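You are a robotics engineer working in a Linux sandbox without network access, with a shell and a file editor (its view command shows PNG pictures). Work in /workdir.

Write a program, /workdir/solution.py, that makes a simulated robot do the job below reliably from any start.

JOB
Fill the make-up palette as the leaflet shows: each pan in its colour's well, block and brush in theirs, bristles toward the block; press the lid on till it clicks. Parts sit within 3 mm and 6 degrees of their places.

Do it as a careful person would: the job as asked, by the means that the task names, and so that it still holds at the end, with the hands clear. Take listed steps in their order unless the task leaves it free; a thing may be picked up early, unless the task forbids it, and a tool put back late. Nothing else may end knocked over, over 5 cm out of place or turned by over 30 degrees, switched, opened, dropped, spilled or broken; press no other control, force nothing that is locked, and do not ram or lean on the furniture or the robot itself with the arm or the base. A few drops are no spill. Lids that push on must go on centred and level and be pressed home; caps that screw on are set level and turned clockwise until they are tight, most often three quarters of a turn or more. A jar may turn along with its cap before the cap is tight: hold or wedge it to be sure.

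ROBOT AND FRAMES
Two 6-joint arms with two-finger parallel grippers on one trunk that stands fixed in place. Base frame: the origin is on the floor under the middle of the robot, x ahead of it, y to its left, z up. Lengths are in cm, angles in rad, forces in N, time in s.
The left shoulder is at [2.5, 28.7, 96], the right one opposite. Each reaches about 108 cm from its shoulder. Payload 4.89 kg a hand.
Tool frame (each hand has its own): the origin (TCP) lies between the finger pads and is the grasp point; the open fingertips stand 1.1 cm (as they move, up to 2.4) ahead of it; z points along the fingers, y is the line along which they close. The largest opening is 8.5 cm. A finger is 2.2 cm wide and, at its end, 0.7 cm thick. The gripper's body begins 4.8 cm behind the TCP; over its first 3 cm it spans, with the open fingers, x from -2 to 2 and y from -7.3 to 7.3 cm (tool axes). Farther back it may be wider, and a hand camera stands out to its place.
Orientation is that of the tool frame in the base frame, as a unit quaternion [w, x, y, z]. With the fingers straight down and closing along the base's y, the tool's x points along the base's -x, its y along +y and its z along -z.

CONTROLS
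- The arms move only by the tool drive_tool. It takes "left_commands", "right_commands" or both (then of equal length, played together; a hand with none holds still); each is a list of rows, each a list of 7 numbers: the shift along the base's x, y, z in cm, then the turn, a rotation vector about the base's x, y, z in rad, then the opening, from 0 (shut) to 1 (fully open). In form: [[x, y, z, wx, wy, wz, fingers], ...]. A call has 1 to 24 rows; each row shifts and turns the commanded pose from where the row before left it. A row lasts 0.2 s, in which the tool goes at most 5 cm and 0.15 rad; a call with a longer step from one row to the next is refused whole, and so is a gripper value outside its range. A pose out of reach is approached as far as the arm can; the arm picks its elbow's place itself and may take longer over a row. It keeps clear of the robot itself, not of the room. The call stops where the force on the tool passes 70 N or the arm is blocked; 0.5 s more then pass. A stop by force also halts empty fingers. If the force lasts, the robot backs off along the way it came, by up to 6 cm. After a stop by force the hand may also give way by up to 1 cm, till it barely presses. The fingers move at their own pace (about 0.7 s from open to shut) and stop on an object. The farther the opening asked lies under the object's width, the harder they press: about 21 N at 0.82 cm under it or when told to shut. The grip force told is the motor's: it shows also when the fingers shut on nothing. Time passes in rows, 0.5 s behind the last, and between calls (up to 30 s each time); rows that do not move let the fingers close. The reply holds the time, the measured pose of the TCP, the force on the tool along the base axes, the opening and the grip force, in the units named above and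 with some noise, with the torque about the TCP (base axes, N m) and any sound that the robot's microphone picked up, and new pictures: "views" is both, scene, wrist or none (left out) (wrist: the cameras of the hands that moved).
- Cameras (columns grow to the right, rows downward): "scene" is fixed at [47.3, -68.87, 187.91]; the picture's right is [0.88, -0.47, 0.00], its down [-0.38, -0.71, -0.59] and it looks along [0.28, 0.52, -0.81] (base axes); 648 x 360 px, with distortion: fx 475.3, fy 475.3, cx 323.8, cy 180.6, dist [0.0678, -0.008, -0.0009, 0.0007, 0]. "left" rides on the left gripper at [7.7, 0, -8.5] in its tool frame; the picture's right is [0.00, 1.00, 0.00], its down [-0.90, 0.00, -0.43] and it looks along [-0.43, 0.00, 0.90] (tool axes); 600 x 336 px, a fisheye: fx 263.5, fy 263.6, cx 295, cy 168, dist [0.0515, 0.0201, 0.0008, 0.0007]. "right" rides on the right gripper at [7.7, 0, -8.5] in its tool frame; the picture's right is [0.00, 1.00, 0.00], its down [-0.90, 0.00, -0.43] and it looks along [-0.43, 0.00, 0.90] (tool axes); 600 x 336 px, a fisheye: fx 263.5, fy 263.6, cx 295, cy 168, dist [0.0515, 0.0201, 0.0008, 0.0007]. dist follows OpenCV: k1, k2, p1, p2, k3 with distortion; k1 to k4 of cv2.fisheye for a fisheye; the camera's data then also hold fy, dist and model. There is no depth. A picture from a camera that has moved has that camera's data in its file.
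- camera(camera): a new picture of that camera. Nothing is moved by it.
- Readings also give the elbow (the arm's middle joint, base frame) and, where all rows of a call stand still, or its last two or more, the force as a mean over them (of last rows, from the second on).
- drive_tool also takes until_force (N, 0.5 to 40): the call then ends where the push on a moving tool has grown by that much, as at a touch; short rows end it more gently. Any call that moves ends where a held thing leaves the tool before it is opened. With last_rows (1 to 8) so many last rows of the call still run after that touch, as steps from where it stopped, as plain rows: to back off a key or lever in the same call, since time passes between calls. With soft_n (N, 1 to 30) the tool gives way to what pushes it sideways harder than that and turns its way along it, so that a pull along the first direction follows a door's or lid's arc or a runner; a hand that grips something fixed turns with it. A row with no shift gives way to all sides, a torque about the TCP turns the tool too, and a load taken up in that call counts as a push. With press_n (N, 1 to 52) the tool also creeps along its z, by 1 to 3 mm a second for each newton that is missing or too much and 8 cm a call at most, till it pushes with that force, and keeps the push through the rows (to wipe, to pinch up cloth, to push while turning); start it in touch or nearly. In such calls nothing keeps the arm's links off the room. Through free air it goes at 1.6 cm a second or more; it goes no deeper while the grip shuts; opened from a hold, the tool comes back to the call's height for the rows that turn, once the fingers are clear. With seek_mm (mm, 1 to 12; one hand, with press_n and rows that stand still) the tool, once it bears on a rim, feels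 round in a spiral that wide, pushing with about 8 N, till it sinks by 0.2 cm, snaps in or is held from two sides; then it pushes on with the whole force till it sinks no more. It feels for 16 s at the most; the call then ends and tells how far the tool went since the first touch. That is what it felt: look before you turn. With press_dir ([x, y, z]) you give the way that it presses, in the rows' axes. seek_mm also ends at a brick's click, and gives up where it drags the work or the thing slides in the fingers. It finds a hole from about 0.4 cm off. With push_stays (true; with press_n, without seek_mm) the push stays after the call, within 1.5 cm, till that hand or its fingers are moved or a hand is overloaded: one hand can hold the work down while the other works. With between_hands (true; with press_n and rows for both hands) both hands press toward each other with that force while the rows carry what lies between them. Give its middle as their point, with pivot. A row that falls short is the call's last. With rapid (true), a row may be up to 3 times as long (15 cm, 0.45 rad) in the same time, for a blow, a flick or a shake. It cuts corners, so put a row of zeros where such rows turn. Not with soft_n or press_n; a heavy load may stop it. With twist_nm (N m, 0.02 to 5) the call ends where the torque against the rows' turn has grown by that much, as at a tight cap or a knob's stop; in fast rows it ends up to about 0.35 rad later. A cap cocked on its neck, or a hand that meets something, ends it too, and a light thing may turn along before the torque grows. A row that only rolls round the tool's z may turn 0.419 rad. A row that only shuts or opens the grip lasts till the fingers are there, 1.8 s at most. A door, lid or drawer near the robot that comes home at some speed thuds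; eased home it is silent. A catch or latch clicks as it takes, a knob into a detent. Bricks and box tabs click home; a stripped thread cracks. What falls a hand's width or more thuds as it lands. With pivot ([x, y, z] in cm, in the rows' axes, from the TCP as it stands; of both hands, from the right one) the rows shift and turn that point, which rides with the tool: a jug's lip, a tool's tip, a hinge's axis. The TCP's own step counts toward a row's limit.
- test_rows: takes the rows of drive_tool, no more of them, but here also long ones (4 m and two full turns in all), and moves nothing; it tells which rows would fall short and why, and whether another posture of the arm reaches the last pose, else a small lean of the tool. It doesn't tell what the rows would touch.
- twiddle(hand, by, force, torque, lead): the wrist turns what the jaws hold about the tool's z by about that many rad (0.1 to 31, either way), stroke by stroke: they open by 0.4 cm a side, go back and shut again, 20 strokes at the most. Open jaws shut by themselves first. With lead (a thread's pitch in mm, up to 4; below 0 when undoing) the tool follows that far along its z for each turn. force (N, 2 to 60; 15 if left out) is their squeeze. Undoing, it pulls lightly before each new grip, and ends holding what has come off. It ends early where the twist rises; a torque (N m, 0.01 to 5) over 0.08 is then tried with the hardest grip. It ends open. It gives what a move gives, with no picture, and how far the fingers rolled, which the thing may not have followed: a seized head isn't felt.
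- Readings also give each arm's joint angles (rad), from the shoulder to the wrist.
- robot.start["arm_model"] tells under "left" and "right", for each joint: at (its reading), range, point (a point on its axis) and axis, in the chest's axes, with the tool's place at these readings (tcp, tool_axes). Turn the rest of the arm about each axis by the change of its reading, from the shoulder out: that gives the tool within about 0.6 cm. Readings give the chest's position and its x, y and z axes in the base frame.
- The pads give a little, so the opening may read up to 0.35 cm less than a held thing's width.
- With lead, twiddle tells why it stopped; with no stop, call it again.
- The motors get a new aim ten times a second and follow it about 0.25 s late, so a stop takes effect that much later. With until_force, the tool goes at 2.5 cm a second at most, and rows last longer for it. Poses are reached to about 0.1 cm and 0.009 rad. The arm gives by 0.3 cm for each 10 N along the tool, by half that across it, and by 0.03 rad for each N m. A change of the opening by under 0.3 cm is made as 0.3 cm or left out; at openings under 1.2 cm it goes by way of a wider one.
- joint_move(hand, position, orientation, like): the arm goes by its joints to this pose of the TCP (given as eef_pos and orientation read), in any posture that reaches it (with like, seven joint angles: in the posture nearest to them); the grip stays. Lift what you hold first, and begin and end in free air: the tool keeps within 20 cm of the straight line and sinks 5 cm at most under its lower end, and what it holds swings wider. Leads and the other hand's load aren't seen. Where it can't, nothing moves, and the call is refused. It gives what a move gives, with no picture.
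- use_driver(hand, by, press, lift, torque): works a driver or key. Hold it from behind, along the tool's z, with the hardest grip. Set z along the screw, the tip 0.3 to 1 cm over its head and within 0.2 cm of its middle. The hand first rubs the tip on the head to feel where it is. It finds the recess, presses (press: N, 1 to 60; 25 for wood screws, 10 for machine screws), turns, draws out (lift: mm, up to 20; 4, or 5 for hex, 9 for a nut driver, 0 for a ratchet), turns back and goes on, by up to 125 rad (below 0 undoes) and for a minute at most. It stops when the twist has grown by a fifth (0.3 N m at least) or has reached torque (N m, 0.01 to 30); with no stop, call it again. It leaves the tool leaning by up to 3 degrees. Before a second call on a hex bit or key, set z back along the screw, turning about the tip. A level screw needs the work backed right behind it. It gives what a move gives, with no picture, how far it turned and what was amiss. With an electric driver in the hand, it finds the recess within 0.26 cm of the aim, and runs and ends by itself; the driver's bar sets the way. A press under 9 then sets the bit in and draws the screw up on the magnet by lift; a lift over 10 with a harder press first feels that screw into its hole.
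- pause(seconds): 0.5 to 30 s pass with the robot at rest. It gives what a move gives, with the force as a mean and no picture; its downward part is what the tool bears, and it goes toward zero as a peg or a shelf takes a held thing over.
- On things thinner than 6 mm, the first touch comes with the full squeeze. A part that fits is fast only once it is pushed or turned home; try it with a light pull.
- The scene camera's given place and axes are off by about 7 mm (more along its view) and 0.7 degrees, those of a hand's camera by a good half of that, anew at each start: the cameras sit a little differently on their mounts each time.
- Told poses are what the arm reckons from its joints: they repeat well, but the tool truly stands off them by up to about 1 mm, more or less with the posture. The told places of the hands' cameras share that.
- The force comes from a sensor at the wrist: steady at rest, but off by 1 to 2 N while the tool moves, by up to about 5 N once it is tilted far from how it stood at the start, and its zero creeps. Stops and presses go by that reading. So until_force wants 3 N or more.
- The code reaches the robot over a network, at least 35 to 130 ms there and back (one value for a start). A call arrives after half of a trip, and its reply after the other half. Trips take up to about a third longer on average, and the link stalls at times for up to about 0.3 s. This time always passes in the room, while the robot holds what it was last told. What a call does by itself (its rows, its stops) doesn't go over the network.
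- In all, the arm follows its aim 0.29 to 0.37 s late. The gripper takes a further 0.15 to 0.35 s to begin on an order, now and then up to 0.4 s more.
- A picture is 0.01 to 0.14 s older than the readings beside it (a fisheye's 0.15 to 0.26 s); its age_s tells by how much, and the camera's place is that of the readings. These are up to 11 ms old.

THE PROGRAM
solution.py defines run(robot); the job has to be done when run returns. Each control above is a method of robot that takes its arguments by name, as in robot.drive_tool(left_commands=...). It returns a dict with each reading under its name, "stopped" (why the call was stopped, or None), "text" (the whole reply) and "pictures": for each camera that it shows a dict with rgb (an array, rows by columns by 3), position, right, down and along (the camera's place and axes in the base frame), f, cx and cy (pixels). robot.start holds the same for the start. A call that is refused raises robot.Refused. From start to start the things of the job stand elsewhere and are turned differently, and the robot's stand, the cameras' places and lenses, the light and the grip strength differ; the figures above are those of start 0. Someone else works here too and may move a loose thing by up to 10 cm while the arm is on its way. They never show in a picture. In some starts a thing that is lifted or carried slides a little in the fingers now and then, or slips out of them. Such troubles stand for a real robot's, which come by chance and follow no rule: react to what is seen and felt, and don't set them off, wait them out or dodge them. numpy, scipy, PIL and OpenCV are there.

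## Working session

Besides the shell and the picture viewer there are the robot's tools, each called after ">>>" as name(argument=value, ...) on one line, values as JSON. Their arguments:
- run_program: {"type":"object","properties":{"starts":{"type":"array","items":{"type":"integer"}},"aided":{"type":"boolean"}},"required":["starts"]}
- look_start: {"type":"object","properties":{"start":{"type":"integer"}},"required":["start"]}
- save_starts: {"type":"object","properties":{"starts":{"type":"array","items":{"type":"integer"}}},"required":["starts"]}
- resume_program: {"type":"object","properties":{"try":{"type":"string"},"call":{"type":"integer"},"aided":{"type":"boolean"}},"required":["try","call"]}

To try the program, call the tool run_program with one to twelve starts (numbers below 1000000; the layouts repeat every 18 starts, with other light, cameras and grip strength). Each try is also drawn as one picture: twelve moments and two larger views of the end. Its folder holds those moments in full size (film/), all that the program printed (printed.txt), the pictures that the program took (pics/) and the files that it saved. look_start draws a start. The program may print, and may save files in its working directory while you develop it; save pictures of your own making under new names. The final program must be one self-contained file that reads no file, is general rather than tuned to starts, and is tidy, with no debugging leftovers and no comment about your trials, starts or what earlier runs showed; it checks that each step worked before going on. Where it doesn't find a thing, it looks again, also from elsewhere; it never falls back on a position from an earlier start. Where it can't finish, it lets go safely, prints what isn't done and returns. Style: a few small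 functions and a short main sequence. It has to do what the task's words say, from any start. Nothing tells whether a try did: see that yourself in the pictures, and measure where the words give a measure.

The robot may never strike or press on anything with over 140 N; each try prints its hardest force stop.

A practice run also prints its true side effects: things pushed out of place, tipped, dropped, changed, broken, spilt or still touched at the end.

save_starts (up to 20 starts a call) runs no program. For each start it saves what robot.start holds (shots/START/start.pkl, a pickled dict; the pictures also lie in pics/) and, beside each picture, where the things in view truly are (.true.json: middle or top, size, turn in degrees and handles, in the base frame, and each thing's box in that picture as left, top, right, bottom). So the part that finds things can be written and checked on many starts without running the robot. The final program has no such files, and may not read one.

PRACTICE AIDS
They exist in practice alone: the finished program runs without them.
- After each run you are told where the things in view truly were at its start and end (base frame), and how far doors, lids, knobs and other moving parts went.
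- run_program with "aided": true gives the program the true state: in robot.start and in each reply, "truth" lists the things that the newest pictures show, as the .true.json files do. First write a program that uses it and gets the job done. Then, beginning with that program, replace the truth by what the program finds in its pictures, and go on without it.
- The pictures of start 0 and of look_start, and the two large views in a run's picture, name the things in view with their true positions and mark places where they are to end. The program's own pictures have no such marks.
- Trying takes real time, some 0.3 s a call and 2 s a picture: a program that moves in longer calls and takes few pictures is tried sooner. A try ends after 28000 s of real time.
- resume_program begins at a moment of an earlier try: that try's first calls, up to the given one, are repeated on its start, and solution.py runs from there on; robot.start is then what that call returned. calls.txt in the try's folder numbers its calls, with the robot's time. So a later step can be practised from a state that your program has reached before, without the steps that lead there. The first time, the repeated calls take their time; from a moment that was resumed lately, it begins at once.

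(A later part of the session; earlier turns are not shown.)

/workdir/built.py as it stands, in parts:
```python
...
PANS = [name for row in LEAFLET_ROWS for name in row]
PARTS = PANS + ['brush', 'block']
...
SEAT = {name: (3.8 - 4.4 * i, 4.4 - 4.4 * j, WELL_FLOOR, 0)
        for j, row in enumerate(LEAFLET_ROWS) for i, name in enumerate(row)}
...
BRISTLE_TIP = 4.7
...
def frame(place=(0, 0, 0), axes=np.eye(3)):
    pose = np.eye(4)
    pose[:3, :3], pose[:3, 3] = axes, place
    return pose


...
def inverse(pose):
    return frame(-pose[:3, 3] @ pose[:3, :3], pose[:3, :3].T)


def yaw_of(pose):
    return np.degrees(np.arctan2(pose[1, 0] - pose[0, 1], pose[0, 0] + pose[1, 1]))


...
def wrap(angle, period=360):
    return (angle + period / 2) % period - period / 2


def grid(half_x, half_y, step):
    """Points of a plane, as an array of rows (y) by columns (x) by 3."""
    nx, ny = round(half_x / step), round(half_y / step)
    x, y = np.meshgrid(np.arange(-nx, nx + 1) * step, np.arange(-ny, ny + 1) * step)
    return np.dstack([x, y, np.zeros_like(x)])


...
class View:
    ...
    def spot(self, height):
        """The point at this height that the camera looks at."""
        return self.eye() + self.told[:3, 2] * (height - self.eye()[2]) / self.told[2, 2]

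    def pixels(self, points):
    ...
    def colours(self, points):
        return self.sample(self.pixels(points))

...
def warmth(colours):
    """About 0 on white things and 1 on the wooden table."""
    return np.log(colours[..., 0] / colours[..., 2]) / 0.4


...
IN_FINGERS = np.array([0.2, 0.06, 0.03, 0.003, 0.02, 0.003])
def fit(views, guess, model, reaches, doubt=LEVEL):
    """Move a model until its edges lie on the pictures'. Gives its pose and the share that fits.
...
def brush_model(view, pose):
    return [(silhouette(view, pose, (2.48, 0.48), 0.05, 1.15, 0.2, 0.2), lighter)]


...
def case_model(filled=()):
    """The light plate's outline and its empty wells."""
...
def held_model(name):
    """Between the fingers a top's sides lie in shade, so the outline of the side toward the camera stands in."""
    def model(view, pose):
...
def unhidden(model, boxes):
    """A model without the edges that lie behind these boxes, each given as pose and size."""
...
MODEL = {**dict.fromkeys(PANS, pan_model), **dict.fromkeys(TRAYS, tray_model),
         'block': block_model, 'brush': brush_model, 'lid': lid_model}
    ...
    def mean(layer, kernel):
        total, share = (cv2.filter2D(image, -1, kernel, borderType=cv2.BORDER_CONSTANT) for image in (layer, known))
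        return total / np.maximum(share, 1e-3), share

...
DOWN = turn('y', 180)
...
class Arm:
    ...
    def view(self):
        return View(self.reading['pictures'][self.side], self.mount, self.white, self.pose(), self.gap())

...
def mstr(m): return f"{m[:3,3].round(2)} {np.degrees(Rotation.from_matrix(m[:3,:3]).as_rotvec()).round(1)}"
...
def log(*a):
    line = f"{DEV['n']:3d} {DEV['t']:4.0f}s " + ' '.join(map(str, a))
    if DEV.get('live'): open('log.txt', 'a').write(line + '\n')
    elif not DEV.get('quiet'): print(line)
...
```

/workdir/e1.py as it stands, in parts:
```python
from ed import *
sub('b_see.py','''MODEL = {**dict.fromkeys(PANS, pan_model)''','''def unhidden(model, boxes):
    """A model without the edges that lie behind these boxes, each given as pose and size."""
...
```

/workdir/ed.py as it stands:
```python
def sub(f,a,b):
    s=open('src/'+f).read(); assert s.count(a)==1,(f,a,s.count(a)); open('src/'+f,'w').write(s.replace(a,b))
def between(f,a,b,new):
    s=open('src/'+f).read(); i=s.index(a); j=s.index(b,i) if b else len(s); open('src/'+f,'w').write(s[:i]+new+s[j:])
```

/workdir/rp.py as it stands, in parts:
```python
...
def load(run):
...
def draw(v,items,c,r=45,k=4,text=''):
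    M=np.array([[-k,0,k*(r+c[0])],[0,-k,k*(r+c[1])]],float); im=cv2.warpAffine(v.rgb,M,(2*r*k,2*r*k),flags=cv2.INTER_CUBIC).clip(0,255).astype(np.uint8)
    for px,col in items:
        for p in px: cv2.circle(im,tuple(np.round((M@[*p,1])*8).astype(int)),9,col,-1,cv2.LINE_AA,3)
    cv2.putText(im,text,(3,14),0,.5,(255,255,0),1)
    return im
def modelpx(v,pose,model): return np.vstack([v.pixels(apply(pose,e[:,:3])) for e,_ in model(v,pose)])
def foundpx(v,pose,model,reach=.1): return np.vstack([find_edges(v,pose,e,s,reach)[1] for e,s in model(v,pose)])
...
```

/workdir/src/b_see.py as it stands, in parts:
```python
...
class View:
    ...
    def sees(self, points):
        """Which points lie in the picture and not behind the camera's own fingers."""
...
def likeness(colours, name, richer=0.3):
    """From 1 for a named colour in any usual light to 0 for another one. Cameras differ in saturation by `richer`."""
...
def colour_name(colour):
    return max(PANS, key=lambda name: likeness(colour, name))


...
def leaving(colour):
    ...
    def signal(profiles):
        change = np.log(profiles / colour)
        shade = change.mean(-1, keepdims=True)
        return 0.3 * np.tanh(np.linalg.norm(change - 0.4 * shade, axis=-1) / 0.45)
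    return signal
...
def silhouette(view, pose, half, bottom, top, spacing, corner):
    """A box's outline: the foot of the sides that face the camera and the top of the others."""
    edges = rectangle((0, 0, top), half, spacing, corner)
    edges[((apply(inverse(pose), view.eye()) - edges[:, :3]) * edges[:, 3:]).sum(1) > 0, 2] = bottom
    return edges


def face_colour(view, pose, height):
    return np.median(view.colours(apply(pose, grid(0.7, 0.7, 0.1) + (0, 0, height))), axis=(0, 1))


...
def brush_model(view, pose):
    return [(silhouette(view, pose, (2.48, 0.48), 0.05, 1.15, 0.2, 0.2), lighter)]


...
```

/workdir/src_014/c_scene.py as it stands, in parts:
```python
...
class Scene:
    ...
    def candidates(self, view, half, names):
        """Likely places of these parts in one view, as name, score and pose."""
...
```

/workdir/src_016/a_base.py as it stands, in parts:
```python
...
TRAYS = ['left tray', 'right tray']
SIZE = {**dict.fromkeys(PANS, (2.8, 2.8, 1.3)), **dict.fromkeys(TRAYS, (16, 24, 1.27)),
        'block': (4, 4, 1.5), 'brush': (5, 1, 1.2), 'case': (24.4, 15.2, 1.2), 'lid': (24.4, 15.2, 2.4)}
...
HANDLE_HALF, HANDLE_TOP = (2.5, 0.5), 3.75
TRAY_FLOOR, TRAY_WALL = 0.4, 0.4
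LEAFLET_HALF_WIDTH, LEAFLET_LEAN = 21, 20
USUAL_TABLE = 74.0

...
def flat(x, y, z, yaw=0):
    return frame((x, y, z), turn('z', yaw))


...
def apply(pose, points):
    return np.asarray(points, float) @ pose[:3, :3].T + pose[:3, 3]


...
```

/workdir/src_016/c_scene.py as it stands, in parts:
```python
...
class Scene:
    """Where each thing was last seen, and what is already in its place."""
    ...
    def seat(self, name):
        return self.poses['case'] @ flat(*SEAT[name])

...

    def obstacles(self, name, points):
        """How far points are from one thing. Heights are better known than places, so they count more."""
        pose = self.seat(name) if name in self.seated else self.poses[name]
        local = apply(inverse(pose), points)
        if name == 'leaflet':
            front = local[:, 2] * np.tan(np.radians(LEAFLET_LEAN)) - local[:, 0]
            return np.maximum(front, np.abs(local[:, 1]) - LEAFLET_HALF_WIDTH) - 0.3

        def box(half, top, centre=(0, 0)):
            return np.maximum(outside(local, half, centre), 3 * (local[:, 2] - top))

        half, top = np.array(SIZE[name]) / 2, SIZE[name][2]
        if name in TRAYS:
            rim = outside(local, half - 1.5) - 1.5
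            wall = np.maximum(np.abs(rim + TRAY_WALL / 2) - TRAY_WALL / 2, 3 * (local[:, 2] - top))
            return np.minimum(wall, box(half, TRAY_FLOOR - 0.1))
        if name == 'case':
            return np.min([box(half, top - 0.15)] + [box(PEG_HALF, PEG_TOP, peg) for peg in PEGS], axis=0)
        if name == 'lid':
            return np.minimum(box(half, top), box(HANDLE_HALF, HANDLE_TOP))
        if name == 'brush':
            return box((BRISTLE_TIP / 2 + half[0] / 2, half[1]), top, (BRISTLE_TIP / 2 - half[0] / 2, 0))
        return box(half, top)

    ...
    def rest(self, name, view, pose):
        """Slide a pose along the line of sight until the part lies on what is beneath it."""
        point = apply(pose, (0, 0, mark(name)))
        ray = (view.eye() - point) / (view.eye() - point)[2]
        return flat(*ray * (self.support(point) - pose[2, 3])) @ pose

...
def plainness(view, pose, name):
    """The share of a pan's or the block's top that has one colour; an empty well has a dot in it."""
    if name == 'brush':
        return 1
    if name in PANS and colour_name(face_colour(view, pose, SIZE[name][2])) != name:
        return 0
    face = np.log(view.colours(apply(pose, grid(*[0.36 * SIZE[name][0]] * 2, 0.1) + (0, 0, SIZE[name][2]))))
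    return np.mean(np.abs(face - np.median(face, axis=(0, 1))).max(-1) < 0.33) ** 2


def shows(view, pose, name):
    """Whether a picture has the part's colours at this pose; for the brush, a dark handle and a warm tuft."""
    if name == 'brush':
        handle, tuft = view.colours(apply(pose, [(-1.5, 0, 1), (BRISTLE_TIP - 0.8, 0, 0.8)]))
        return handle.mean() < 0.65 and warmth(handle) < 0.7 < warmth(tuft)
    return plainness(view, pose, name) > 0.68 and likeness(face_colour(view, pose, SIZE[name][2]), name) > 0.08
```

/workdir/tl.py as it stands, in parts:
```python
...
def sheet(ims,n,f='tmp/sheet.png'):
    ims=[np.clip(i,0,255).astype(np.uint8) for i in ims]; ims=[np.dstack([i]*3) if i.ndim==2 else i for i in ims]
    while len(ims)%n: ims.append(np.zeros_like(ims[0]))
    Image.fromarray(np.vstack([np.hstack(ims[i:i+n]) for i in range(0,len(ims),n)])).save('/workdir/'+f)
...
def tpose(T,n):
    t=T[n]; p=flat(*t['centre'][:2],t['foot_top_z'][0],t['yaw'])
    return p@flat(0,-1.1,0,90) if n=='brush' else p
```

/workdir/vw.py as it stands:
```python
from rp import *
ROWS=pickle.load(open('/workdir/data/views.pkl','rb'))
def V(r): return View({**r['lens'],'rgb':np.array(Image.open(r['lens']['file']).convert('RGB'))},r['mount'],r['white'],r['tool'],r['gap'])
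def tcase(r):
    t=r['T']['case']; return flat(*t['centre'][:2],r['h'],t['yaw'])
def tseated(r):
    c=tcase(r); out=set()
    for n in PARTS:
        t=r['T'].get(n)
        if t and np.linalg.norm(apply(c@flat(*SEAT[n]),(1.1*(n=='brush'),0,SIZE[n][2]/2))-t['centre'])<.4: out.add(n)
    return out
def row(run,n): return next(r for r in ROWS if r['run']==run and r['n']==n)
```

```bash
cd /workdir; cat > e2.py <<'E'
from ed import *
sub('c_scene.py','''    def obstacles(self, name, points):''','''    def model(self, name, load=()):
        """A thing's edges without those that the seated parts, the trays' walls or the hand's load hide."""
        if name == 'case':
            parts = [(self.seat(part), np.add(SIZE[part], 0.1)) for part in self.seated - {'lid'}]
            return unhidden(case_model(self.seated), parts + list(load))
        walls = [(self.poses[tray] @ flat(*place, 0), size) for tray in self.poses.keys() & TRAYS for place, size in WALLS]
        return unhidden(MODEL[name], walls) if name == 'brush' else MODEL[name]

    def obstacles(self, name, points):''')
sub('a_base.py','''TRAY_FLOOR, TRAY_WALL = 0.4, 0.4
''','''TRAY_FLOOR, TRAY_WALL = 0.4, 0.4
WALLS = [((side * 7.8, 0), (0.4, 22, 1.27)) for side in (-1, 1)] + [((0, side * 11.8), (14, 0.4, 1.27)) for side in (-1, 1)]
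''')
E
python3 e2.py; cat > t40.py <<'E'
from vw import *
rng=np.random.default_rng(0); R=[]; 
def trays(run):
    L=open(f'runs/{run}/log.txt').read().splitlines(); P={}
    for l in L:
        for n in TRAYS+['leaflet']:
            if f'keep {n}' in l and n not in P:
                x=[float(v) for v in re.findall(r'-?\d+\.\d*',l.split(n)[1])]; P[n]=flat(*x[1:5])
    return P
if __name__=='__main__':
  TR={}
  for r in ROWS:
    t=r['T'].get('brush')
    if not t or 'case' not in r['T']: continue
    aim=any('part brush' in l for l in r['log']) and r['gap']<8.3 or any('follow brush' in l for l in r['log'])
    fresh='brush' in r['fresh'] and t['centre'][2]<75.2 and t['tilt']<5
    if not aim and (r['gap']<8.3 or rng.random()>(.3 if fresh else .08)): continue
    s=Scene(); s.height=r['h']; s.poses=dict(TR.setdefault(r['run'],trays(r['run']))); s.poses['case']=tcase(r); v=V(r)
    (_,score,pose),=candidates([v],v.spot(s.height+.2),(11,11) if r['gap']<8.3 else (20,29),['brush'],s.off_table)
    if score<.04: R.append((r['run'],r['n'],aim,fresh,0,score,0,0,0,9,9)); continue
    pose=s.rest('brush',v,pose); sh0=fit([v],pose,MODEL['brush'],(.7,.4,.2,.1))[1]
    try: p,sh=fit([v],pose,s.model('brush'),(.7,.4,.2,.1))
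    except ValueError: p,sh=pose,0
    e=apply(p,(1.1,0,.6))-t['centre']; ok=np.linalg.norm(e[:2])<1.2
    R.append((r['run'],r['n'],aim,fresh,int(ok),score,sh0,sh,shows(v,p,'brush'),*(p[:3,:3].T@e)[:2]))
  pickle.dump(R,open('data/brush.pkl','wb')); print(len(R))
E
time python3 t40.py; cat > t41.py <<'E'
import pickle,numpy as np
R=pickle.load(open('data/brush.pkl','rb')); f=lambda r:f'{r[0][2]}_{r[0][-2:]} n{r[1]} a{int(r[2])} sc{r[5]:.2f} sh{r[6]:.2f}>{r[7]:.2f} {int(r[8])} e{r[9]:.2f},{r[10]:.2f}'
print('false'); print('\n'.join(f(r) for r in sorted((r for r in R if not r[4] and r[5]>.04),key=lambda r:-r[5]*r[7])[:12]))
print('true, aim'); print('\n'.join(f(r) for r in sorted((r for r in R if r[2] and r[3]),key=lambda r:r[5]*r[7])[:30]))
T=[r for r in R if r[4] and not r[2]]; print('true survey',len(T),np.percentile([r[5] for r in T],[5,10,25,50]).round(2),np.percentile([r[7] for r in T],[5,10,25,50]).round(2),np.mean([r[8] for r in T]))
E
python3 t41.py
```

```text
407
false
6_26 n342 a0 sc0.40 sh0.45>0.43 0 e-5.98,-0.05
6_35 n208 a0 sc0.14 sh0.68>0.66 0 e-5.08,-1.15
6_34 n249 a0 sc0.20 sh0.45>0.45 0 e0.22,-1.26
6_26 n303 a0 sc0.11 sh0.76>0.76 0 e-13.10,-47.01
6_35 n335 a0 sc0.13 sh0.62>0.62 0 e-5.09,-1.15
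6_29 n355 a0 sc0.09 sh0.89>0.87 0 e36.79,12.81
6_29 n237 a0 sc0.06 sh0.86>0.86 1 e30.90,33.15
6_22 n201 a0 sc0.10 sh0.41>0.54 0 e-4.65,-3.04
6_29 n345 a0 sc0.08 sh0.59>0.59 1 e15.95,20.06
4_25 n179 a0 sc0.06 sh0.89>0.78 1 e2.95,-20.50
6_35 n341 a0 sc0.20 sh0.20>0.22 0 e-5.13,-2.43
6_27 n322 a0 sc0.05 sh0.66>0.86 0 e29.39,14.79
true, aim
6_32 n87 a1 sc0.07 sh0.21>0.21 1 e2.20,2.95
6_35 n348 a1 sc0.09 sh0.34>0.29 0 e-0.30,0.17
6_35 n164 a1 sc0.07 sh0.55>0.41 1 e-0.32,0.19
4_23 n179 a1 sc0.18 sh0.36>0.36 0 e0.04,-0.29
4_25 n212 a1 sc0.11 sh0.96>0.96 1 e0.05,0.26
6_33 n306 a1 sc0.11 sh1.00>1.00 1 e-0.02,0.03
6_35 n133 a1 sc0.17 sh0.79>0.79 1 e-0.01,0.49
4_24 n178 a1 sc0.14 sh1.00>1.00 1 e-0.11,0.08
4_21 n196 a1 sc0.16 sh1.00>1.00 1 e-0.06,-0.12
6_32 n232 a1 sc0.18 sh1.00>1.00 1 e0.04,0.09
6_35 n147 a1 sc0.19 sh1.00>1.00 1 e-0.09,0.14
6_26 n196 a1 sc0.20 sh1.00>1.00 1 e0.00,-0.06
6_29 n270 a1 sc0.21 sh0.48>1.00 1 e-0.15,0.24
4_24 n167 a1 sc0.28 sh0.82>0.82 1 e-0.54,-0.21
6_27 n186 a1 sc0.24 sh1.00>1.00 1 e-0.12,0.01
4_18 n184 a1 sc0.25 sh1.00>1.00 1 e0.10,-0.09
6_34 n227 a1 sc0.26 sh1.00>1.00 1 e-0.10,0.07
6_29 n299 a1 sc0.29 sh1.00>1.00 1 e-0.08,0.00
6_29 n290 a1 sc0.31 sh0.12>0.97 1 e-0.04,0.18
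6_33 n288 a1 sc0.31 sh1.00>1.00 0 e-0.08,-0.21
6_30 n224 a1 sc0.33 sh0.96>0.96 1 e-0.12,0.13
6_22 n306 a1 sc0.34 sh0.93>0.93 0 e-0.04,-0.14
4_20 n161 a1 sc0.35 sh0.91>0.91 1 e-0.31,-0.09
6_19 n265 a1 sc0.34 sh0.96>0.96 1 e0.08,0.16
6_28 n173 a1 sc0.36 sh0.93>0.93 1 e0.30,-0.07
6_31 n217 a1 sc0.37 sh0.93>0.93 1 e-0.15,0.04
4_25 n277 a1 sc0.39 sh0.93>0.93 1 e0.04,0.01
4_23 n209 a1 sc0.39 sh1.00>1.00 1 e0.11,-0.13
6_28 n184 a1 sc0.43 sh0.93>0.93 0 e0.02,-0.03
4_23 n191 a1 sc0.43 sh0.94>0.94 1 e-0.23,-0.13
true survey 88 [0.08 0.13 0.21 0.36] [0.46 0.48 0.92 0.98] 0.8295454545454546
real	7m48.487s
user	7m43.166s
sys	0m0.404s
```

```bash
cd /workdir; cat > t42.py <<'E'
from vw import *
R=pickle.load(open('data/brush.pkl','rb')); ims=[]
for q in [q for q in R if q[4] and not q[8] and q[7]>.8][:8]+[q for q in R if (q[0],q[1]) in (('016_start35',348),('016_start35',164),('014_start23',179),('016_start32',87))]:
    r=row(q[0],q[1]); v=V(r); p=tpose(r['T'],'brush'); p[2,3]=r['T']['brush']['centre'][2]-.6; p,sh=fit([v],p,MODEL['brush'],(.4,.2,.1))
    P=apply(p,[(-1.5,0,1),(BRISTLE_TIP-.8,0,.8)]); h,t=v.colours(P); print(q[0],q[1],h.round(2),warmth(h).round(2),t.round(2),warmth(t).round(2))
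    ims.append(draw(v,[(v.pixels(P),(0,255,0)),(modelpx(v,p,MODEL['brush'])[::3],(255,0,0))],v.pixels(apply(p,(1,0,.6))),50,3,f'{q[0][-2:]} {q[1]}'))
sheet(ims,4)
E
python3 t42.py
```

```text
014_start23 31 [0.29 0.3  0.31] -0.17 [0.88 0.82 0.76] 0.37
016_start22 42 [0.76 0.78 0.79] -0.11 [0.65 0.46 0.3 ] 1.95
016_start22 139 [0.79 0.82 0.82] -0.12 [0.66 0.47 0.3 ] 1.99
016_start22 306 [0.63 0.66 0.66] -0.1 [0.69 0.52 0.39] 1.42
016_start22 381 [0.58 0.6  0.59] -0.06 [0.38 0.35 0.27] 0.81
016_start28 184 [0.78 0.77 0.74] 0.12 [0.75 0.54 0.39] 1.61
016_start31 198 [0.8  0.82 0.81] -0.05 [0.78 0.54 0.33] 2.13
016_start31 278 [0.92 0.86 0.67] 0.79 [0.77 0.72 0.59] 0.65
014_start23 179 [0.42 0.43 0.44] -0.11 [0.93 0.77 0.65] 0.9
016_start32 87 [0.23 0.23 0.24] -0.07 [0.77 0.58 0.41] 1.59
016_start35 164 [0.15 0.16 0.16] -0.21 [0.28 0.2  0.11] 2.31
016_start35 348 [0.23 0.23 0.23] -0.1 [0.68 0.51 0.35] 1.67
```

View /workdir/tmp/sheet.png

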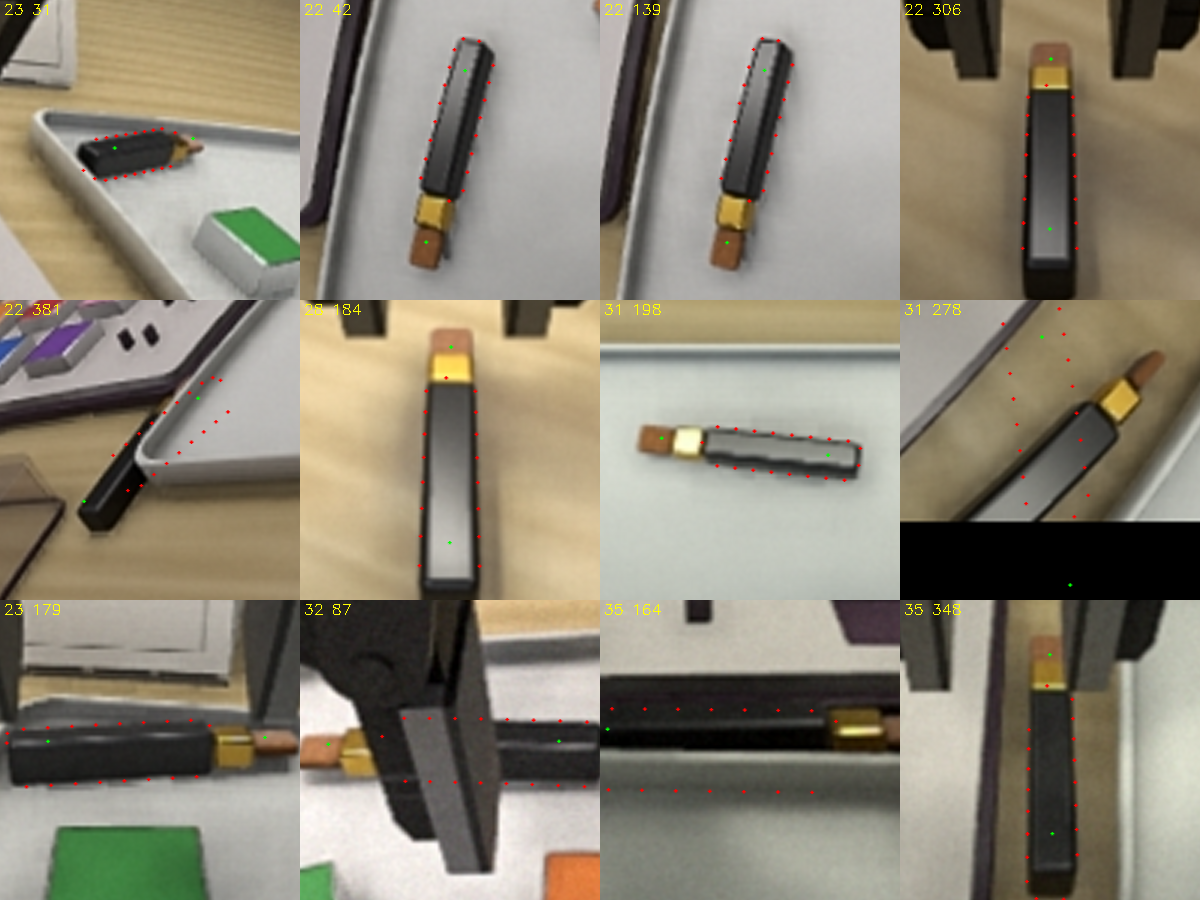

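```bash
cd /workdir; cat > t43.py <<'E'
from vw import *
from t40 import trays
import tl
rng=np.random.default_rng(0)
sigs={'lin':lighter,'sqrt':lambda p:1.2*np.sqrt(np.minimum(p.mean(-1),.6)),'log':lambda p:.33*np.log(np.clip(p.mean(-1),.12,.6)),
 'logred':lambda p:.33*np.log(np.clip(p[...,0],.15,.6)),'red':lambda p:np.minimum(p[...,0],.5)}
out={k:[] for k in sigs}; ids=[]; TR={}
for r in ROWS:
    t=r['T'].get('brush')
    if not t or 'brush' not in r['fresh'] or t['tilt']>5: continue
    aim=any('part brush' in l for l in r['log']) and r['gap']<8.3 or any('follow brush' in l for l in r['log'])
    if not aim or t['centre'][2]>75.3: continue
    s=Scene(); s.poses=dict(TR.setdefault(r['run'],trays(r['run']))); v=V(r); p0=tpose(r['T'],'brush'); p0[2,3]=t['centre'][2]-.6+r['h']-74
    walls=[(s.poses[tray] @ flat(*place, 0), size) for tray in s.poses.keys() & TRAYS for place, size in WALLS]
    for j in range(2):
        g=p0@flat(*rng.normal(0,.2,2),0,rng.normal(0,3)); ids.append((r['run'][-2:],r['n']))
        for k,sg in sigs.items():
            p,sh=fit([v],g,unhidden(lambda view,pose:[(brush_model(view,pose)[0][0],sg)],walls),(.7,.4,.2,.1)); d=inverse(p0)@p
            out[k].append((sh,*d[:2,3],yaw_of(d)))
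for k,o in out.items():
    o=np.array(o); bad=(o[:,0]<.6)|(np.abs(o[:,2])>.3)|(np.abs(o[:,1])>.4); print(k,len(o),'bad',bad.sum(),'sd',o[~bad,1:].std(0).round(2),'share',np.median(o[:,0]).round(2),sorted({ids[i] for i in np.where(bad)[0]}))
E
time python3 t43.py
```

```text
lin 74 bad 15 sd [0.12 0.12 0.59] share 0.96 [('21', 169), ('21', 185), ('24', 167), ('28', 173), ('30', 204), ('30', 215), ('35', 133), ('35', 164), ('35', 348)]
sqrt 74 bad 15 sd [0.13 0.12 0.55] share 0.96 [('21', 169), ('21', 185), ('22', 306), ('24', 167), ('28', 173), ('30', 204), ('30', 215), ('33', 278), ('35', 133), ('35', 164), ('35', 348)]
log 74 bad 18 sd [0.12 0.12 0.39] share 0.97 [('21', 169), ('21', 185), ('22', 306), ('24', 167), ('28', 173), ('30', 204), ('30', 215), ('33', 278), ('33', 306), ('35', 133), ('35', 164), ('35', 348)]
logred 74 bad 17 sd [0.11 0.12 0.41] share 0.93 [('21', 169), ('21', 185), ('24', 167), ('28', 173), ('30', 204), ('30', 215), ('33', 278), ('35', 133), ('35', 164), ('35', 348)]
red 74 bad 16 sd [0.12 0.12 0.38] share 0.94 [('21', 169), ('21', 185), ('24', 167), ('28', 173), ('30', 204), ('30', 215), ('33', 278), ('35', 133), ('35', 164), ('35', 348)]
real	0m15.960s
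user	0m15.428s
sys	0m0.113s
```

```bash
cd /workdir; cat > t42.py <<'E'
from vw import *
from t40 import trays
ims=[]
for run,n in (('014_start21',169),('014_start21',185),('014_start24',167),('016_start28',173),('016_start30',204),('016_start30',215),('016_start35',133),('016_start35',348)):
    r=row(run,n); v=V(r); p0=tpose(r['T'],'brush'); p0[2,3]=r['T']['brush']['centre'][2]-.6+r['h']-74
    s=Scene(); s.poses=trays(run); p,sh=fit([v],p0,s.model('brush'),(.7,.4,.2,.1)); print(run,n,round(sh,2),mstr(inverse(p0)@p),r['T']['brush']['centre'],r['T']['brush']['foot_top_z'],r['T']['brush']['tilt'])
    ims.append(draw(v,[(modelpx(v,p0,s.model('brush'))[::2],(0,255,0)),(foundpx(v,p,s.model('brush'))[::2],(255,0,0))],v.pixels(apply(p0,(1,0,.6))),75,2,f'{run[-2:]} {n}'))
sheet(ims,4)
E
python3 t42.py
```

```text
014_start21 169 0.95 [0.12 0.1  0.  ] [0.  0.  0.4] [97.5, -12.1, 74.6] [74.0, 75.2] 0
014_start21 185 0.82 [-0.54  0.15  0.  ] [ 0.   0.  -0.2] [97.1, -11.9, 74.6] [74.0, 75.2] 0
014_start24 167 0.82 [-0.54 -0.2   0.  ] [ 0.   0.  -0.3] [104.6, -19.1, 74.6] [74.0, 75.2] 0
016_start28 173 0.93 [ 0.3  -0.08  0.  ] [0.  0.  0.3] [93.9, 2.2, 74.6] [74.0, 75.2] 0
016_start30 204 1.0 [0.13 0.3  0.  ] [ 0.   0.  -0.2] [96.6, -8.3, 74.6] [74.0, 75.2] 0
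016_start30 215 1.0 [0.1  0.33 0.  ] [ 0.   0.  -0.2] [96.6, -8.3, 74.6] [74.0, 75.2] 0
016_start35 133 0.79 [-0.01  0.49  0.  ] [0.  0.  0.3] [96.8, -12.3, 75.0] [74.4, 75.6] 0
016_start35 348 0.92 [-0.16  0.05  0.  ] [ 0.   0.  -0.2] [93.4, -3.0, 74.6] [74.0, 75.2] 0
```

View /workdir/tmp/sheet.png

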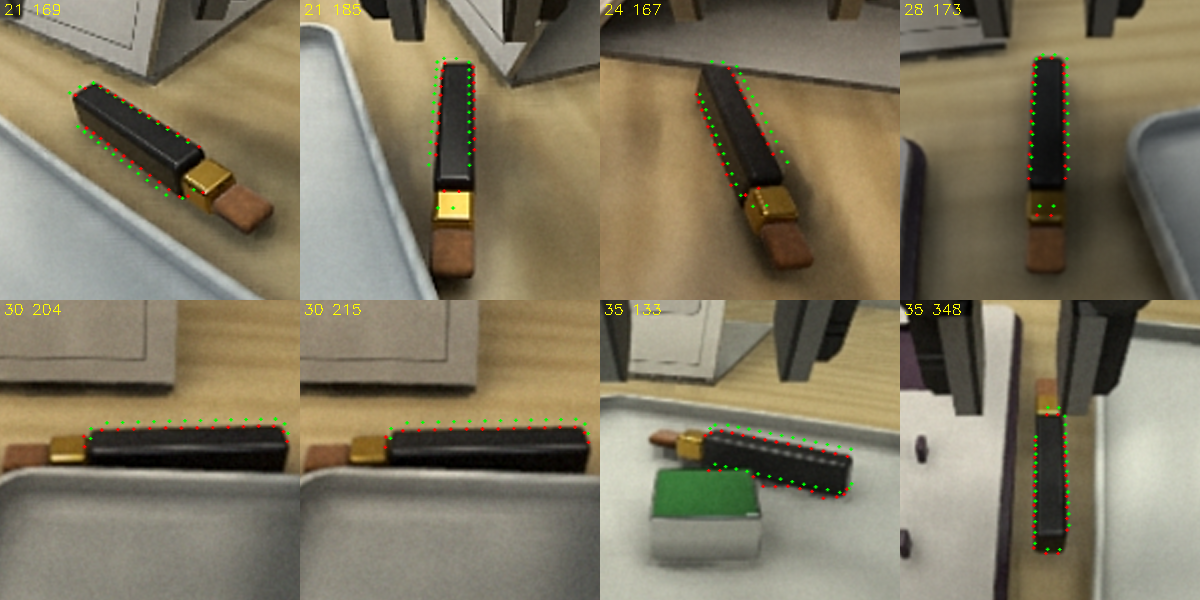

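```bash
cd /workdir; cat > e3.py <<'E'
from ed import *
sub('b_see.py','''    return [(silhouette(view, pose, (2.48, 0.48), 0.05, 1.15, 0.2, 0.2), lighter)]
''','''    """The dark handle; at the bristles' end the ferrule hides its foot."""
    edges = silhouette(view, pose, (2.48, 0.48), 0.05, 1.15, 0.2, 0.2)
    edges[(edges[:, 3] > 0) & (edges[:, 2] < 1), 2] = 1
    return [(edges, lighter)]
''')
between('c_scene.py','def shows(',None,'''def shows(view, pose, name):
    """Whether a picture has the part's colours at this pose; for the brush, a dark handle and a golden ferrule."""
    if name == 'brush':
        handle = view.colours(apply(pose, grid(2, 0.45, 0.15) + (0, 0, 0.9)))
        ferrule = view.colours(apply(pose, grid(0.6, 0, 0.1) + (3.3, 0, 0.8)))
        return np.percentile(handle.mean(-1), 15) < 0.55 and np.median(warmth(handle)) < 0.7 < warmth(ferrule).max() - 0.6
    return plainness(view, pose, name) > 0.68 and likeness(face_colour(view, pose, SIZE[name][2]), name) > 0.08
''')
E
python3 e3.py; cat > t44.py <<'E'
from vw import *
rng=np.random.default_rng(0); R=[]
g=grid(1,1,.1); A=np.c_[np.ones(441),g.reshape(-1,3)[:,:2]]
def plain(face,off,lim,plane):
    f=np.log(face.reshape(-1,3)+off)
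    r=f-(A@np.linalg.lstsq(A,f,rcond=None)[0] if plane else 0); r-=np.median(r,0)
    return np.mean(np.abs(r).max(-1)<lim)**2
for r in ROWS:
    if not r['case'] or 'case' not in r['fresh'] or r['gap']<8 and not any('sits' in l for l in r['log']): continue
    s=tseated(r); c=tcase(r); v=V(r)
    for n in PANS:
        p=c@flat(*SEAT[n]); 
        if not v.sees(apply(p,grid(1.3,1.3,1.3)+(0,0,1.3))).all(): continue
        if r['gap']<8 and not any(f'sits {n}' in l for l in r['log']): continue
        if n not in s and any(np.linalg.norm(np.array(t['centre'])-p[:3,3])<3.5 for k,t in r['T'].items() if k in PARTS+['lid'] and k not in s): continue
        face=v.colours(apply(p,g+(0,0,1.3))); col=face_colour(v,p,1.3)
        R.append((r['run'],r['n'],n,n in s,colour_name(col)==n,likeness(col,n),plain(face,0,.33,0),plain(face,0,.33,1),plain(face,0,.25,1),plain(face,.2,.25,0),plain(face,.2,.2,1)))
pickle.dump(R,open('data/plain.pkl','wb'))
X=np.array([q[3:] for q in R],float); t=X[:,0]>0; print(t.sum(),(~t).sum())
print('name wrong',[(q[0][-2:],q[1],q[2]) for q in R if q[3] and not q[4]][:40]); print('like',np.percentile(X[t,2],[0,.1,1,5]).round(3))
for k in range(3,8): print(k,'true',np.percentile(X[t,k],[0,.1,.5,1,5]).round(2),'empty',np.percentile(X[~t&(X[:,1]>0),k],[50,95,99,100]).round(2))
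E
time python3 t44.py
```

```text
5516 614
name wrong [('18', 213, 'orange'), ('18', 214, 'orange'), ('18', 215, 'orange'), ('18', 223, 'orange'), ('18', 224, 'orange'), ('18', 225, 'orange'), ('18', 242, 'orange'), ('18', 243, 'orange'), ('18', 244, 'orange'), ('18', 252, 'orange'), ('18', 253, 'orange'), ('18', 254, 'orange'), ('18', 271, 'orange'), ('18', 272, 'orange'), ('18', 273, 'orange'), ('18', 281, 'orange'), ('18', 282, 'orange'), ('18', 283, 'orange'), ('18', 299, 'orange'), ('18', 300, 'orange'), ('18', 301, 'orange'), ('18', 309, 'orange'), ('18', 310, 'orange'), ('18', 311, 'orange'), ('28', 218, 'brown'), ('28', 219, 'brown'), ('30', 174, 'pink'), ('31', 303, 'white'), ('31', 314, 'white'), ('31', 333, 'white'), ('31', 344, 'white')]
like [0.036 0.077 0.314 0.774]
3 true [0.15 0.42 0.53 0.57 0.95] empty [0.23 0.44 0.48 0.52]
4 true [0.5  0.54 0.66 0.79 0.99] empty [0.31 0.48 0.51 0.55]
5 true [0.21 0.26 0.43 0.64 0.96] empty [0.17 0.29 0.32 0.37]
6 true [0.11 0.44 0.53 0.58 0.97] empty [0.26 0.48 0.52 0.57]
7 true [0.24 0.31 0.48 0.68 0.98] empty [0.23 0.38 0.42 0.45]
real	0m17.206s
user	0m16.376s
sys	0m0.473s
```

```bash
cd /workdir; cat > e4.py <<'E'
from ed import *
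between('c_scene.py','    face = np.log(view.colours(apply(pose, grid(*[0.36','def shows(','''    points = grid(*[0.36 * SIZE[name][0]] * 2, 0.1).reshape(-1, 3) + (0, 0, SIZE[name][2])
    face = np.log(view.colours(apply(pose, points)))
    face -= points @ np.linalg.lstsq(points, face, rcond=None)[0]
    return np.mean(np.abs(face - np.median(face, axis=0)).max(-1) < 0.33) ** 2


''')
sub('c_scene.py','''that has one colour; an empty well has a dot in it."""''','''that has one colour, shading aside; an empty well has a dot in it."""''')
sub('c_scene.py','plainness(view, pose, name) > 0.68','plainness(view, pose, name) > 0.62')
E
python3 e4.py; cat > t45.py <<'E'
from vw import *
# aim views: the lowest scores of the thing that is to be taken
out=[]
for run in sorted({r['run'] for r in ROWS}):
    L=open(f'runs/{run}/log.txt').read().splitlines(); name=None
    for l in L:
        w=l.split()
        if len(w)<3: continue
        if w[2]=='MOVE': name=w[3]
        elif w[2]=='part' and w[3]==name and name!='brush': out.append((float(w[4]),run,int(w[0]),name)); name=None
out.sort(); ims=[]; seen=set()
for sc,run,n,name in out:
    r=row(run,n); t=r['T'][name]
    if t['tilt']>5 and t['tilt']<175 or t['centre'][2]>75.4 or (run,name) in seen: continue
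    seen.add((run,name)); v=V(r); p0=tpose(r['T'],name)
    if not v.sees(p0[:3,3][None])[0]: continue
    (_,s1,q),=candidates([v],p0[:3,3],(4,4),[name],lambda P:np.zeros(P.shape[:2],bool))
    p,sh=fit([v],p0,MODEL[name],(.4,.2,.1)); print(run,n,name,sc,'search',round(s1,2),'share',round(sh,2),'plain',round(plainness(v,p,name),2),'like',likeness(face_colour(v,p,1.3),name).round(2),face_colour(v,p,1.3).round(2),mstr(inverse(p0)@p))
    ims.append(draw(v,[(modelpx(v,p,MODEL[name])[::2],(0,255,0)),(foundpx(v,p,MODEL[name])[::2],(255,0,0))],v.pixels(apply(p0,(0,0,.9))),50,3,f'{run[-2:]} {n}'))
    if len(ims)==8: break
sheet(ims,4)
E
python3 t45.py
```

```text
016_start34 131 blue 0.0 search 0.03 share 1.0 plain 0.48 like 0.47 [0.23 0.39 0.78] [ 0.01 -0.07  0.  ] [0. 0. 1.]
016_start30 259 block 0.09 search 0.07 share 0.97 plain 1.0 like 0.86 [0.92 0.83 0.72] [-0.01  0.07  0.  ] [0.  0.  0.2]
014_start18 241 orange 0.15 search 0.19 share 0.93 plain 0 like 0.18 [0.78 0.52 0.42] [-0.12 -0.1   0.  ] [ 0.   0.  -1.4]
016_start29 334 block 0.16 search 0.34 share 0.75 plain 1.0 like 0.71 [0.76 0.69 0.59] [-0.14 -0.04  0.  ] [0. 0. 0.]
016_start19 57 white 0.17 search 0.43 share 1.0 plain 1.0 like 0.77 [0.89 0.9  0.87] [ 0.1  -0.11  0.  ] [0.  0.  1.2]
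016_start27 117 yellow 0.24 search 0.58 share 0.66 plain 1.0 like 0.77 [0.91 0.8  0.23] [-0.33 -0.35  0.  ] [0.  0.  0.7]
016_start31 350 white 0.27 search 0.14 share 0.23 plain 0 like 0.08 [1.22 1.12 0.96] [-0.52 -0.42  0.  ] [ 0.   0.  -0.6]
016_start30 106 orange 0.34 search 0.32 share 0.66 plain 1.0 like 0.26 [0.7  0.38 0.16] [-0.17 -0.12  0.  ] [0. 0. 0.]
```

View /workdir/tmp/sheet.png

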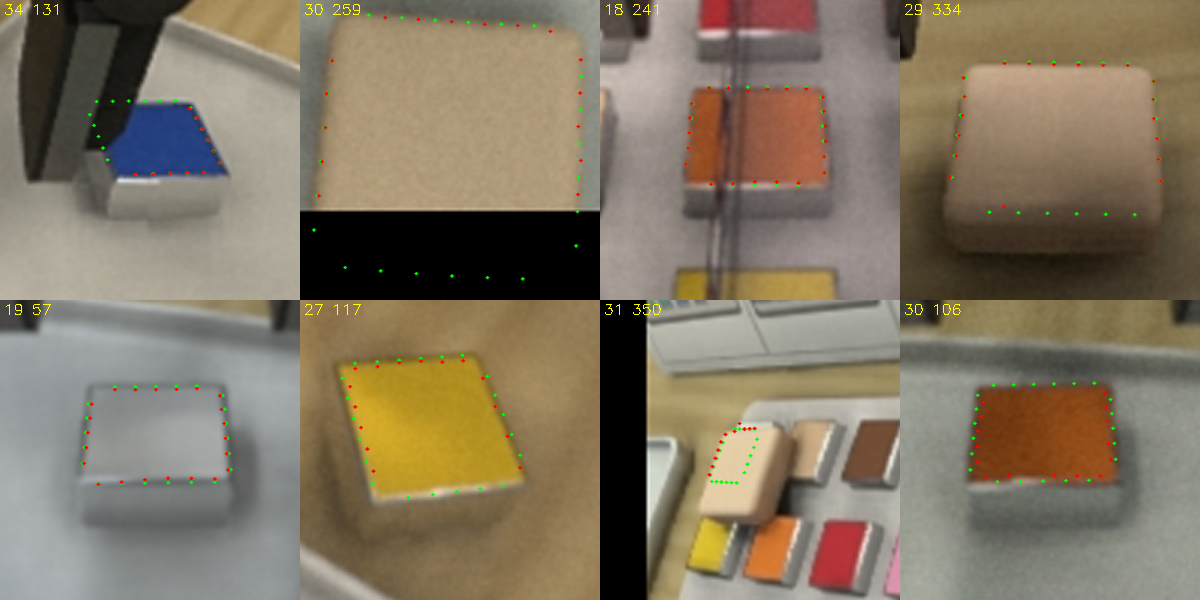

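```bash
cd /workdir; cat > t46.py <<'E'
from vw import *
import tl
def mkl(off,k,local,sc=.45):
    def leaving(colour):
        def signal(profiles):
            ref=colour
            if local: ref=(1-local)*colour+local*profiles[:,:profiles.shape[1]//3].mean(1,keepdims=True)
            change=np.log((profiles+off)/(ref+off)); shade=change.mean(-1,keepdims=True)
            return .3*np.tanh(np.linalg.norm(change-k*shade,axis=-1)/sc)
        return signal
    return leaving
VAR={'cur':mkl(0,.4,0),'off':mkl(.15,.4,0,.36),'offloc':mkl(.15,.4,1,.36),'off3':mkl(.3,.4,0,.3),'offwide':mkl(.15,.4,0,.6),'offlocw':mkl(.15,.4,1,.6)}
rng=np.random.default_rng(0); out={k:[] for k in VAR}; ids=[]
for r in ROWS:
    names=[l.split()[1] for l in r['log'] if l.split()[0]=='part'] if r['gap']<8 else []
    names=[n for n in names if n!='brush' and n in r['fresh'] and r['T'][n]['tilt']<3 and r['T'][n]['centre'][2]<75.3 and np.linalg.norm(apply(inverse(r['tool']),r['T'][n]['centre'])[1])<.8]
    if not names: continue
    v=V(r); n=names[0]; p0=tpose(r['T'],n); p0[2,3]+=r['h']-74; g=p0@flat(*rng.normal(0,.12,2),0,rng.normal(0,2)); ids.append((r['run'][-2:],r['n'],n))
    for k,f in VAR.items():
        tl.leaving=f; p,sh=fit([v],g,MODEL[n],(.4,.2,.1)); d=(p-p0)[:3,3]@r['tool'][:3,:2]; out[k].append((sh,*d,wrap(yaw_of(p)-yaw_of(p0),90),n=='block',n=='white'))
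for k,o in out.items():
    o=np.array(o); print(k,len(o))
    for nm,sel in (('pan',(o[:,4]==0)&(o[:,5]==0)),('white',o[:,5]>0),('block',o[:,4]>0)):
        x=o[sel]; print('  ',nm,len(x),'share',np.percentile(x[:,0],[0,2,10]).round(2),'mean',x[:,1:4].mean(0).round(2),'sd',x[:,1:4].std(0).round(3),'max',np.abs(x[:,1:4]).max(0).round(2))
E
time python3 t46.py
```

```text
cur 280
   pan 224 share [0.41 0.67 0.89] mean [ 0.02 -0.01 -0.08] sd [0.091 0.089 0.729] max [0.34 0.45 4.36]
   white 24 share [0.7  0.78 0.87] mean [ 0.03 -0.01  0.25] sd [0.102 0.081 0.662] max [0.21 0.19 1.5 ]
   block 32 share [0.52 0.65 0.75] mean [-0.02 -0.07  0.26] sd [0.09  0.077 0.847] max [0.19 0.28 1.79]
off 280
   pan 224 share [0.41 0.78 0.91] mean [ 0.02 -0.01 -0.08] sd [0.091 0.089 0.704] max [0.35 0.45 4.02]
   white 24 share [0.8  0.83 0.87] mean [ 0.03 -0.01  0.22] sd [0.105 0.083 0.655] max [0.21 0.19 1.51]
   block 32 share [0.73 0.73 0.75] mean [-0.01 -0.07  0.24] sd [0.094 0.076 0.798] max [0.19 0.27 1.75]
offloc 280
   pan 224 share [0.64 0.81 0.93] mean [ 0.02 -0.01 -0.04] sd [0.09  0.089 0.632] max [0.35 0.47 2.55]
   white 24 share [0.77 0.81 0.91] mean [ 0.03 -0.01  0.18] sd [0.102 0.081 0.546] max [0.21 0.19 1.68]
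   block 32 share [0.67 0.71 0.75] mean [ 0.01 -0.07  0.24] sd [0.104 0.072 0.607] max [0.23 0.25 1.49]
off3 280
   pan 224 share [0.41 0.77 0.93] mean [ 0.02 -0.01 -0.1 ] sd [0.091 0.089 0.699] max [0.35 0.45 4.07]
   white 24 share [0.8  0.83 0.87] mean [ 0.03 -0.01  0.21] sd [0.105 0.083 0.659] max [0.21 0.19 1.52]
   block 32 share [0.73 0.73 0.75] mean [-0.01 -0.07  0.25] sd [0.094 0.076 0.785] max [0.19 0.27 1.7 ]
offwide 280
   pan 224 share [0.41 0.77 0.89] mean [ 0.02 -0.01 -0.06] sd [0.091 0.09  0.745] max [0.35 0.45 3.68]
   white 24 share [0.7  0.77 0.87] mean [ 0.04 -0.01  0.26] sd [0.102 0.081 0.642] max [0.22 0.19 1.48]
   block 32 share [0.62 0.66 0.71] mean [ 0.03 -0.07  0.19] sd [0.107 0.082 0.841] max [0.28 0.28 2.19]
offlocw 280
   pan 224 share [0.43 0.83 0.91] mean [ 0.01 -0.01 -0.02] sd [0.089 0.089 0.679] max [0.35 0.45 2.46]
   white 24 share [0.8  0.83 0.89] mean [ 0.03 -0.01  0.22] sd [0.101 0.081 0.581] max [0.21 0.19 1.63]
   block 32 share [0.73 0.74 0.77] mean [ 0.08 -0.08  0.25] sd [0.108 0.076 0.711] max [0.29 0.29 2.01]
real	0m52.193s
user	0m50.689s
sys	0m0.277s
```

```bash
cd /workdir; cat > t47.py <<'E'
from vw import *
import tl
src=open('t46.py').read(); exec(src[src.index('def mkl'):src.index('VAR=')])
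VAR={'cur':mkl(0,.4,0),'off':mkl(.15,.4,0,.36),'half':mkl(.15,.4,.6,.36),'offloc':mkl(.15,.4,1,.36)}
rng=np.random.default_rng(0); out={k:[] for k in VAR}; ids=[]
for r in ROWS:
    if not any(l.split()[0]=='held' for l in r['log']) or not 2.5<r['gap']<4.2: continue
    n=min(PARTS,key=lambda n:np.linalg.norm(r['T'][n]['centre']-r['tool'][:3,3]) if n in r['T'] else 99)
    if n not in r['fresh'] or n=='brush': continue
    v=V(r); t=r['T'][n]; p0=flat(*t['centre'][:2],t['centre'][2]-SIZE[n][2]/2,yaw_of(r['tool']@frame(axes=DOWN)))
    loc=inverse(r['tool'])@p0; loc[1,3]=0; p0=r['tool']@loc
    g=p0@flat(rng.normal(0,.1),0,0); ids.append((r['run'][-2:],r['n'],n))
    for k,f in VAR.items():
        tl.leaving=f; p,sh=fit([v],g,held_model(n),(.5,.3,.15,.1),IN_FINGERS); d=inverse(p0)@p; out[k].append((sh,*d[:2,3],yaw_of(d),n=='block',n=='white'))
for k,o in out.items():
    o=np.array(o); print(k,len(o))
    for nm,sel in (('pan',(o[:,4]==0)&(o[:,5]==0)),('white',o[:,5]>0),('block',o[:,4]>0)):
        x=o[sel]; print('  ',nm,len(x),'share',np.percentile(x[:,0],[0,2,10,50]).round(2),'mean',x[:,1:4].mean(0).round(3),'sd',x[:,1:4].std(0).round(3),'max',np.abs(x[:,1:4]).max(0).round(2))
E
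time python3 t47.py; sed -i "s/^VAR=.*/VAR={'half':mkl(.15,.4,.6,.36)}/" t46.py; python3 t46.py
```

```text
cur 272
   pan 219 share [0.23 0.68 0.86 1.  ] mean [ 0.046 -0.019  0.001] sd [0.103 0.067 0.019] max [0.27 0.15 0.05]
   white 30 share [0.61 0.63 0.68 0.81] mean [-0.041 -0.011 -0.   ] sd [0.182 0.042 0.011] max [0.45 0.09 0.03]
   block 23 share [0.22 0.26 0.42 0.88] mean [ 0.051 -0.012  0.008] sd [0.107 0.044 0.019] max [0.26 0.1  0.04]
off 272
   pan 219 share [0.23 0.67 0.86 1.  ] mean [ 0.047 -0.019  0.001] sd [0.102 0.066 0.019] max [0.27 0.15 0.05]
   white 30 share [0.61 0.63 0.68 0.81] mean [-0.039 -0.011 -0.   ] sd [0.182 0.043 0.012] max [0.45 0.1  0.03]
   block 23 share [0.2  0.26 0.54 0.88] mean [ 0.049 -0.012  0.008] sd [0.107 0.047 0.02 ] max [0.26 0.1  0.04]
half 272
   pan 219 share [0.15 0.81 0.92 1.  ] mean [ 0.045 -0.019  0.002] sd [0.102 0.069 0.018] max [0.27 0.15 0.05]
   white 30 share [0.64 0.65 0.72 0.85] mean [-0.057 -0.011  0.002] sd [0.178 0.05  0.013] max [0.45 0.13 0.03]
   block 23 share [0.34 0.36 0.7  0.88] mean [ 0.062 -0.015  0.007] sd [0.111 0.044 0.018] max [0.28 0.09 0.03]
offloc 272
   pan 219 share [0.34 0.76 0.89 1.  ] mean [ 0.039 -0.018  0.003] sd [0.105 0.067 0.018] max [0.29 0.15 0.05]
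   white 30 share [0.67 0.68 0.75 0.88] mean [-0.066 -0.014  0.007] sd [0.172 0.048 0.013] max [0.46 0.12 0.03]
   block 23 share [0.28 0.33 0.59 0.9 ] mean [ 0.065 -0.017  0.005] sd [0.118 0.044 0.018] max [0.27 0.1  0.04]
half 280
   pan 224 share [0.43 0.8  0.92] mean [ 0.02 -0.01 -0.05] sd [0.09  0.089 0.648] max [0.35 0.45 2.92]
   white 24 share [0.77 0.81 0.89] mean [ 0.03 -0.01  0.2 ] sd [0.101 0.081 0.533] max [0.21 0.19 1.54]
   block 32 share [0.73 0.74 0.77] mean [-0.   -0.07  0.32] sd [0.099 0.073 0.614] max [0.2  0.26 1.6 ]
real	1m1.734s
user	0m59.608s
sys	0m0.287s
```

```bash
cd /workdir; cat > e5.py <<'E'
from ed import *
sub('b_see.py','''        change = np.log(profiles / colour)
        shade = change.mean(-1, keepdims=True)
        return 0.3 * np.tanh(np.linalg.norm(change - 0.4 * shade, axis=-1) / 0.45)''','''        shaded = 0.4 * colour + 0.6 * profiles[:, :profiles.shape[1] // 3].mean(1, keepdims=True)
        change = np.log((profiles + 0.15) / (shaded + 0.15))
        return 0.3 * np.tanh(np.linalg.norm(change - 0.4 * change.mean(-1, keepdims=True), axis=-1) / 0.36)''')
E
python3 e5.py; cat > t48.py <<'E'
from vw import *
out=[]
for r in ROWS:
    if not any(l.split()[0]=='held' for l in r['log']) or not 2.5<r['gap']<4.2: continue
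    n=min(PARTS,key=lambda n:np.linalg.norm(r['T'][n]['centre']-r['tool'][:3,3]) if n in r['T'] else 99)
    if n not in r['fresh'] or n!='white': continue
    v=V(r); t=r['T'][n]; p0=flat(*t['centre'][:2],t['centre'][2]-SIZE[n][2]/2,yaw_of(r['tool']@frame(axes=DOWN)))
    loc=inverse(r['tool'])@p0; loc[1,3]=0; p0=r['tool']@loc
    p,sh=fit([v],p0,held_model(n),(.5,.3,.15,.1),IN_FINGERS); d=inverse(p0)@p
    out.append((abs(d[0,3]),draw(v,[(modelpx(v,p0,held_model(n))[::2],(0,255,0)),(foundpx(v,p,held_model(n))[::2],(255,0,0))],v.pixels(apply(p0,(0,0,.7))),50,3,f"{r['run'][-2:]} {r['n']} {d[0,3]:.2f} {sh:.2f}"),r['run']))
out.sort(key=lambda o:-o[0]); seen=set(); ims=[]
for _,im,run in out:
    if run not in seen: ims.append(im); seen.add(run)
sheet(ims[:6]+ims[-2:],4)
E
python3 t48.py
```

```text
(no output)
```

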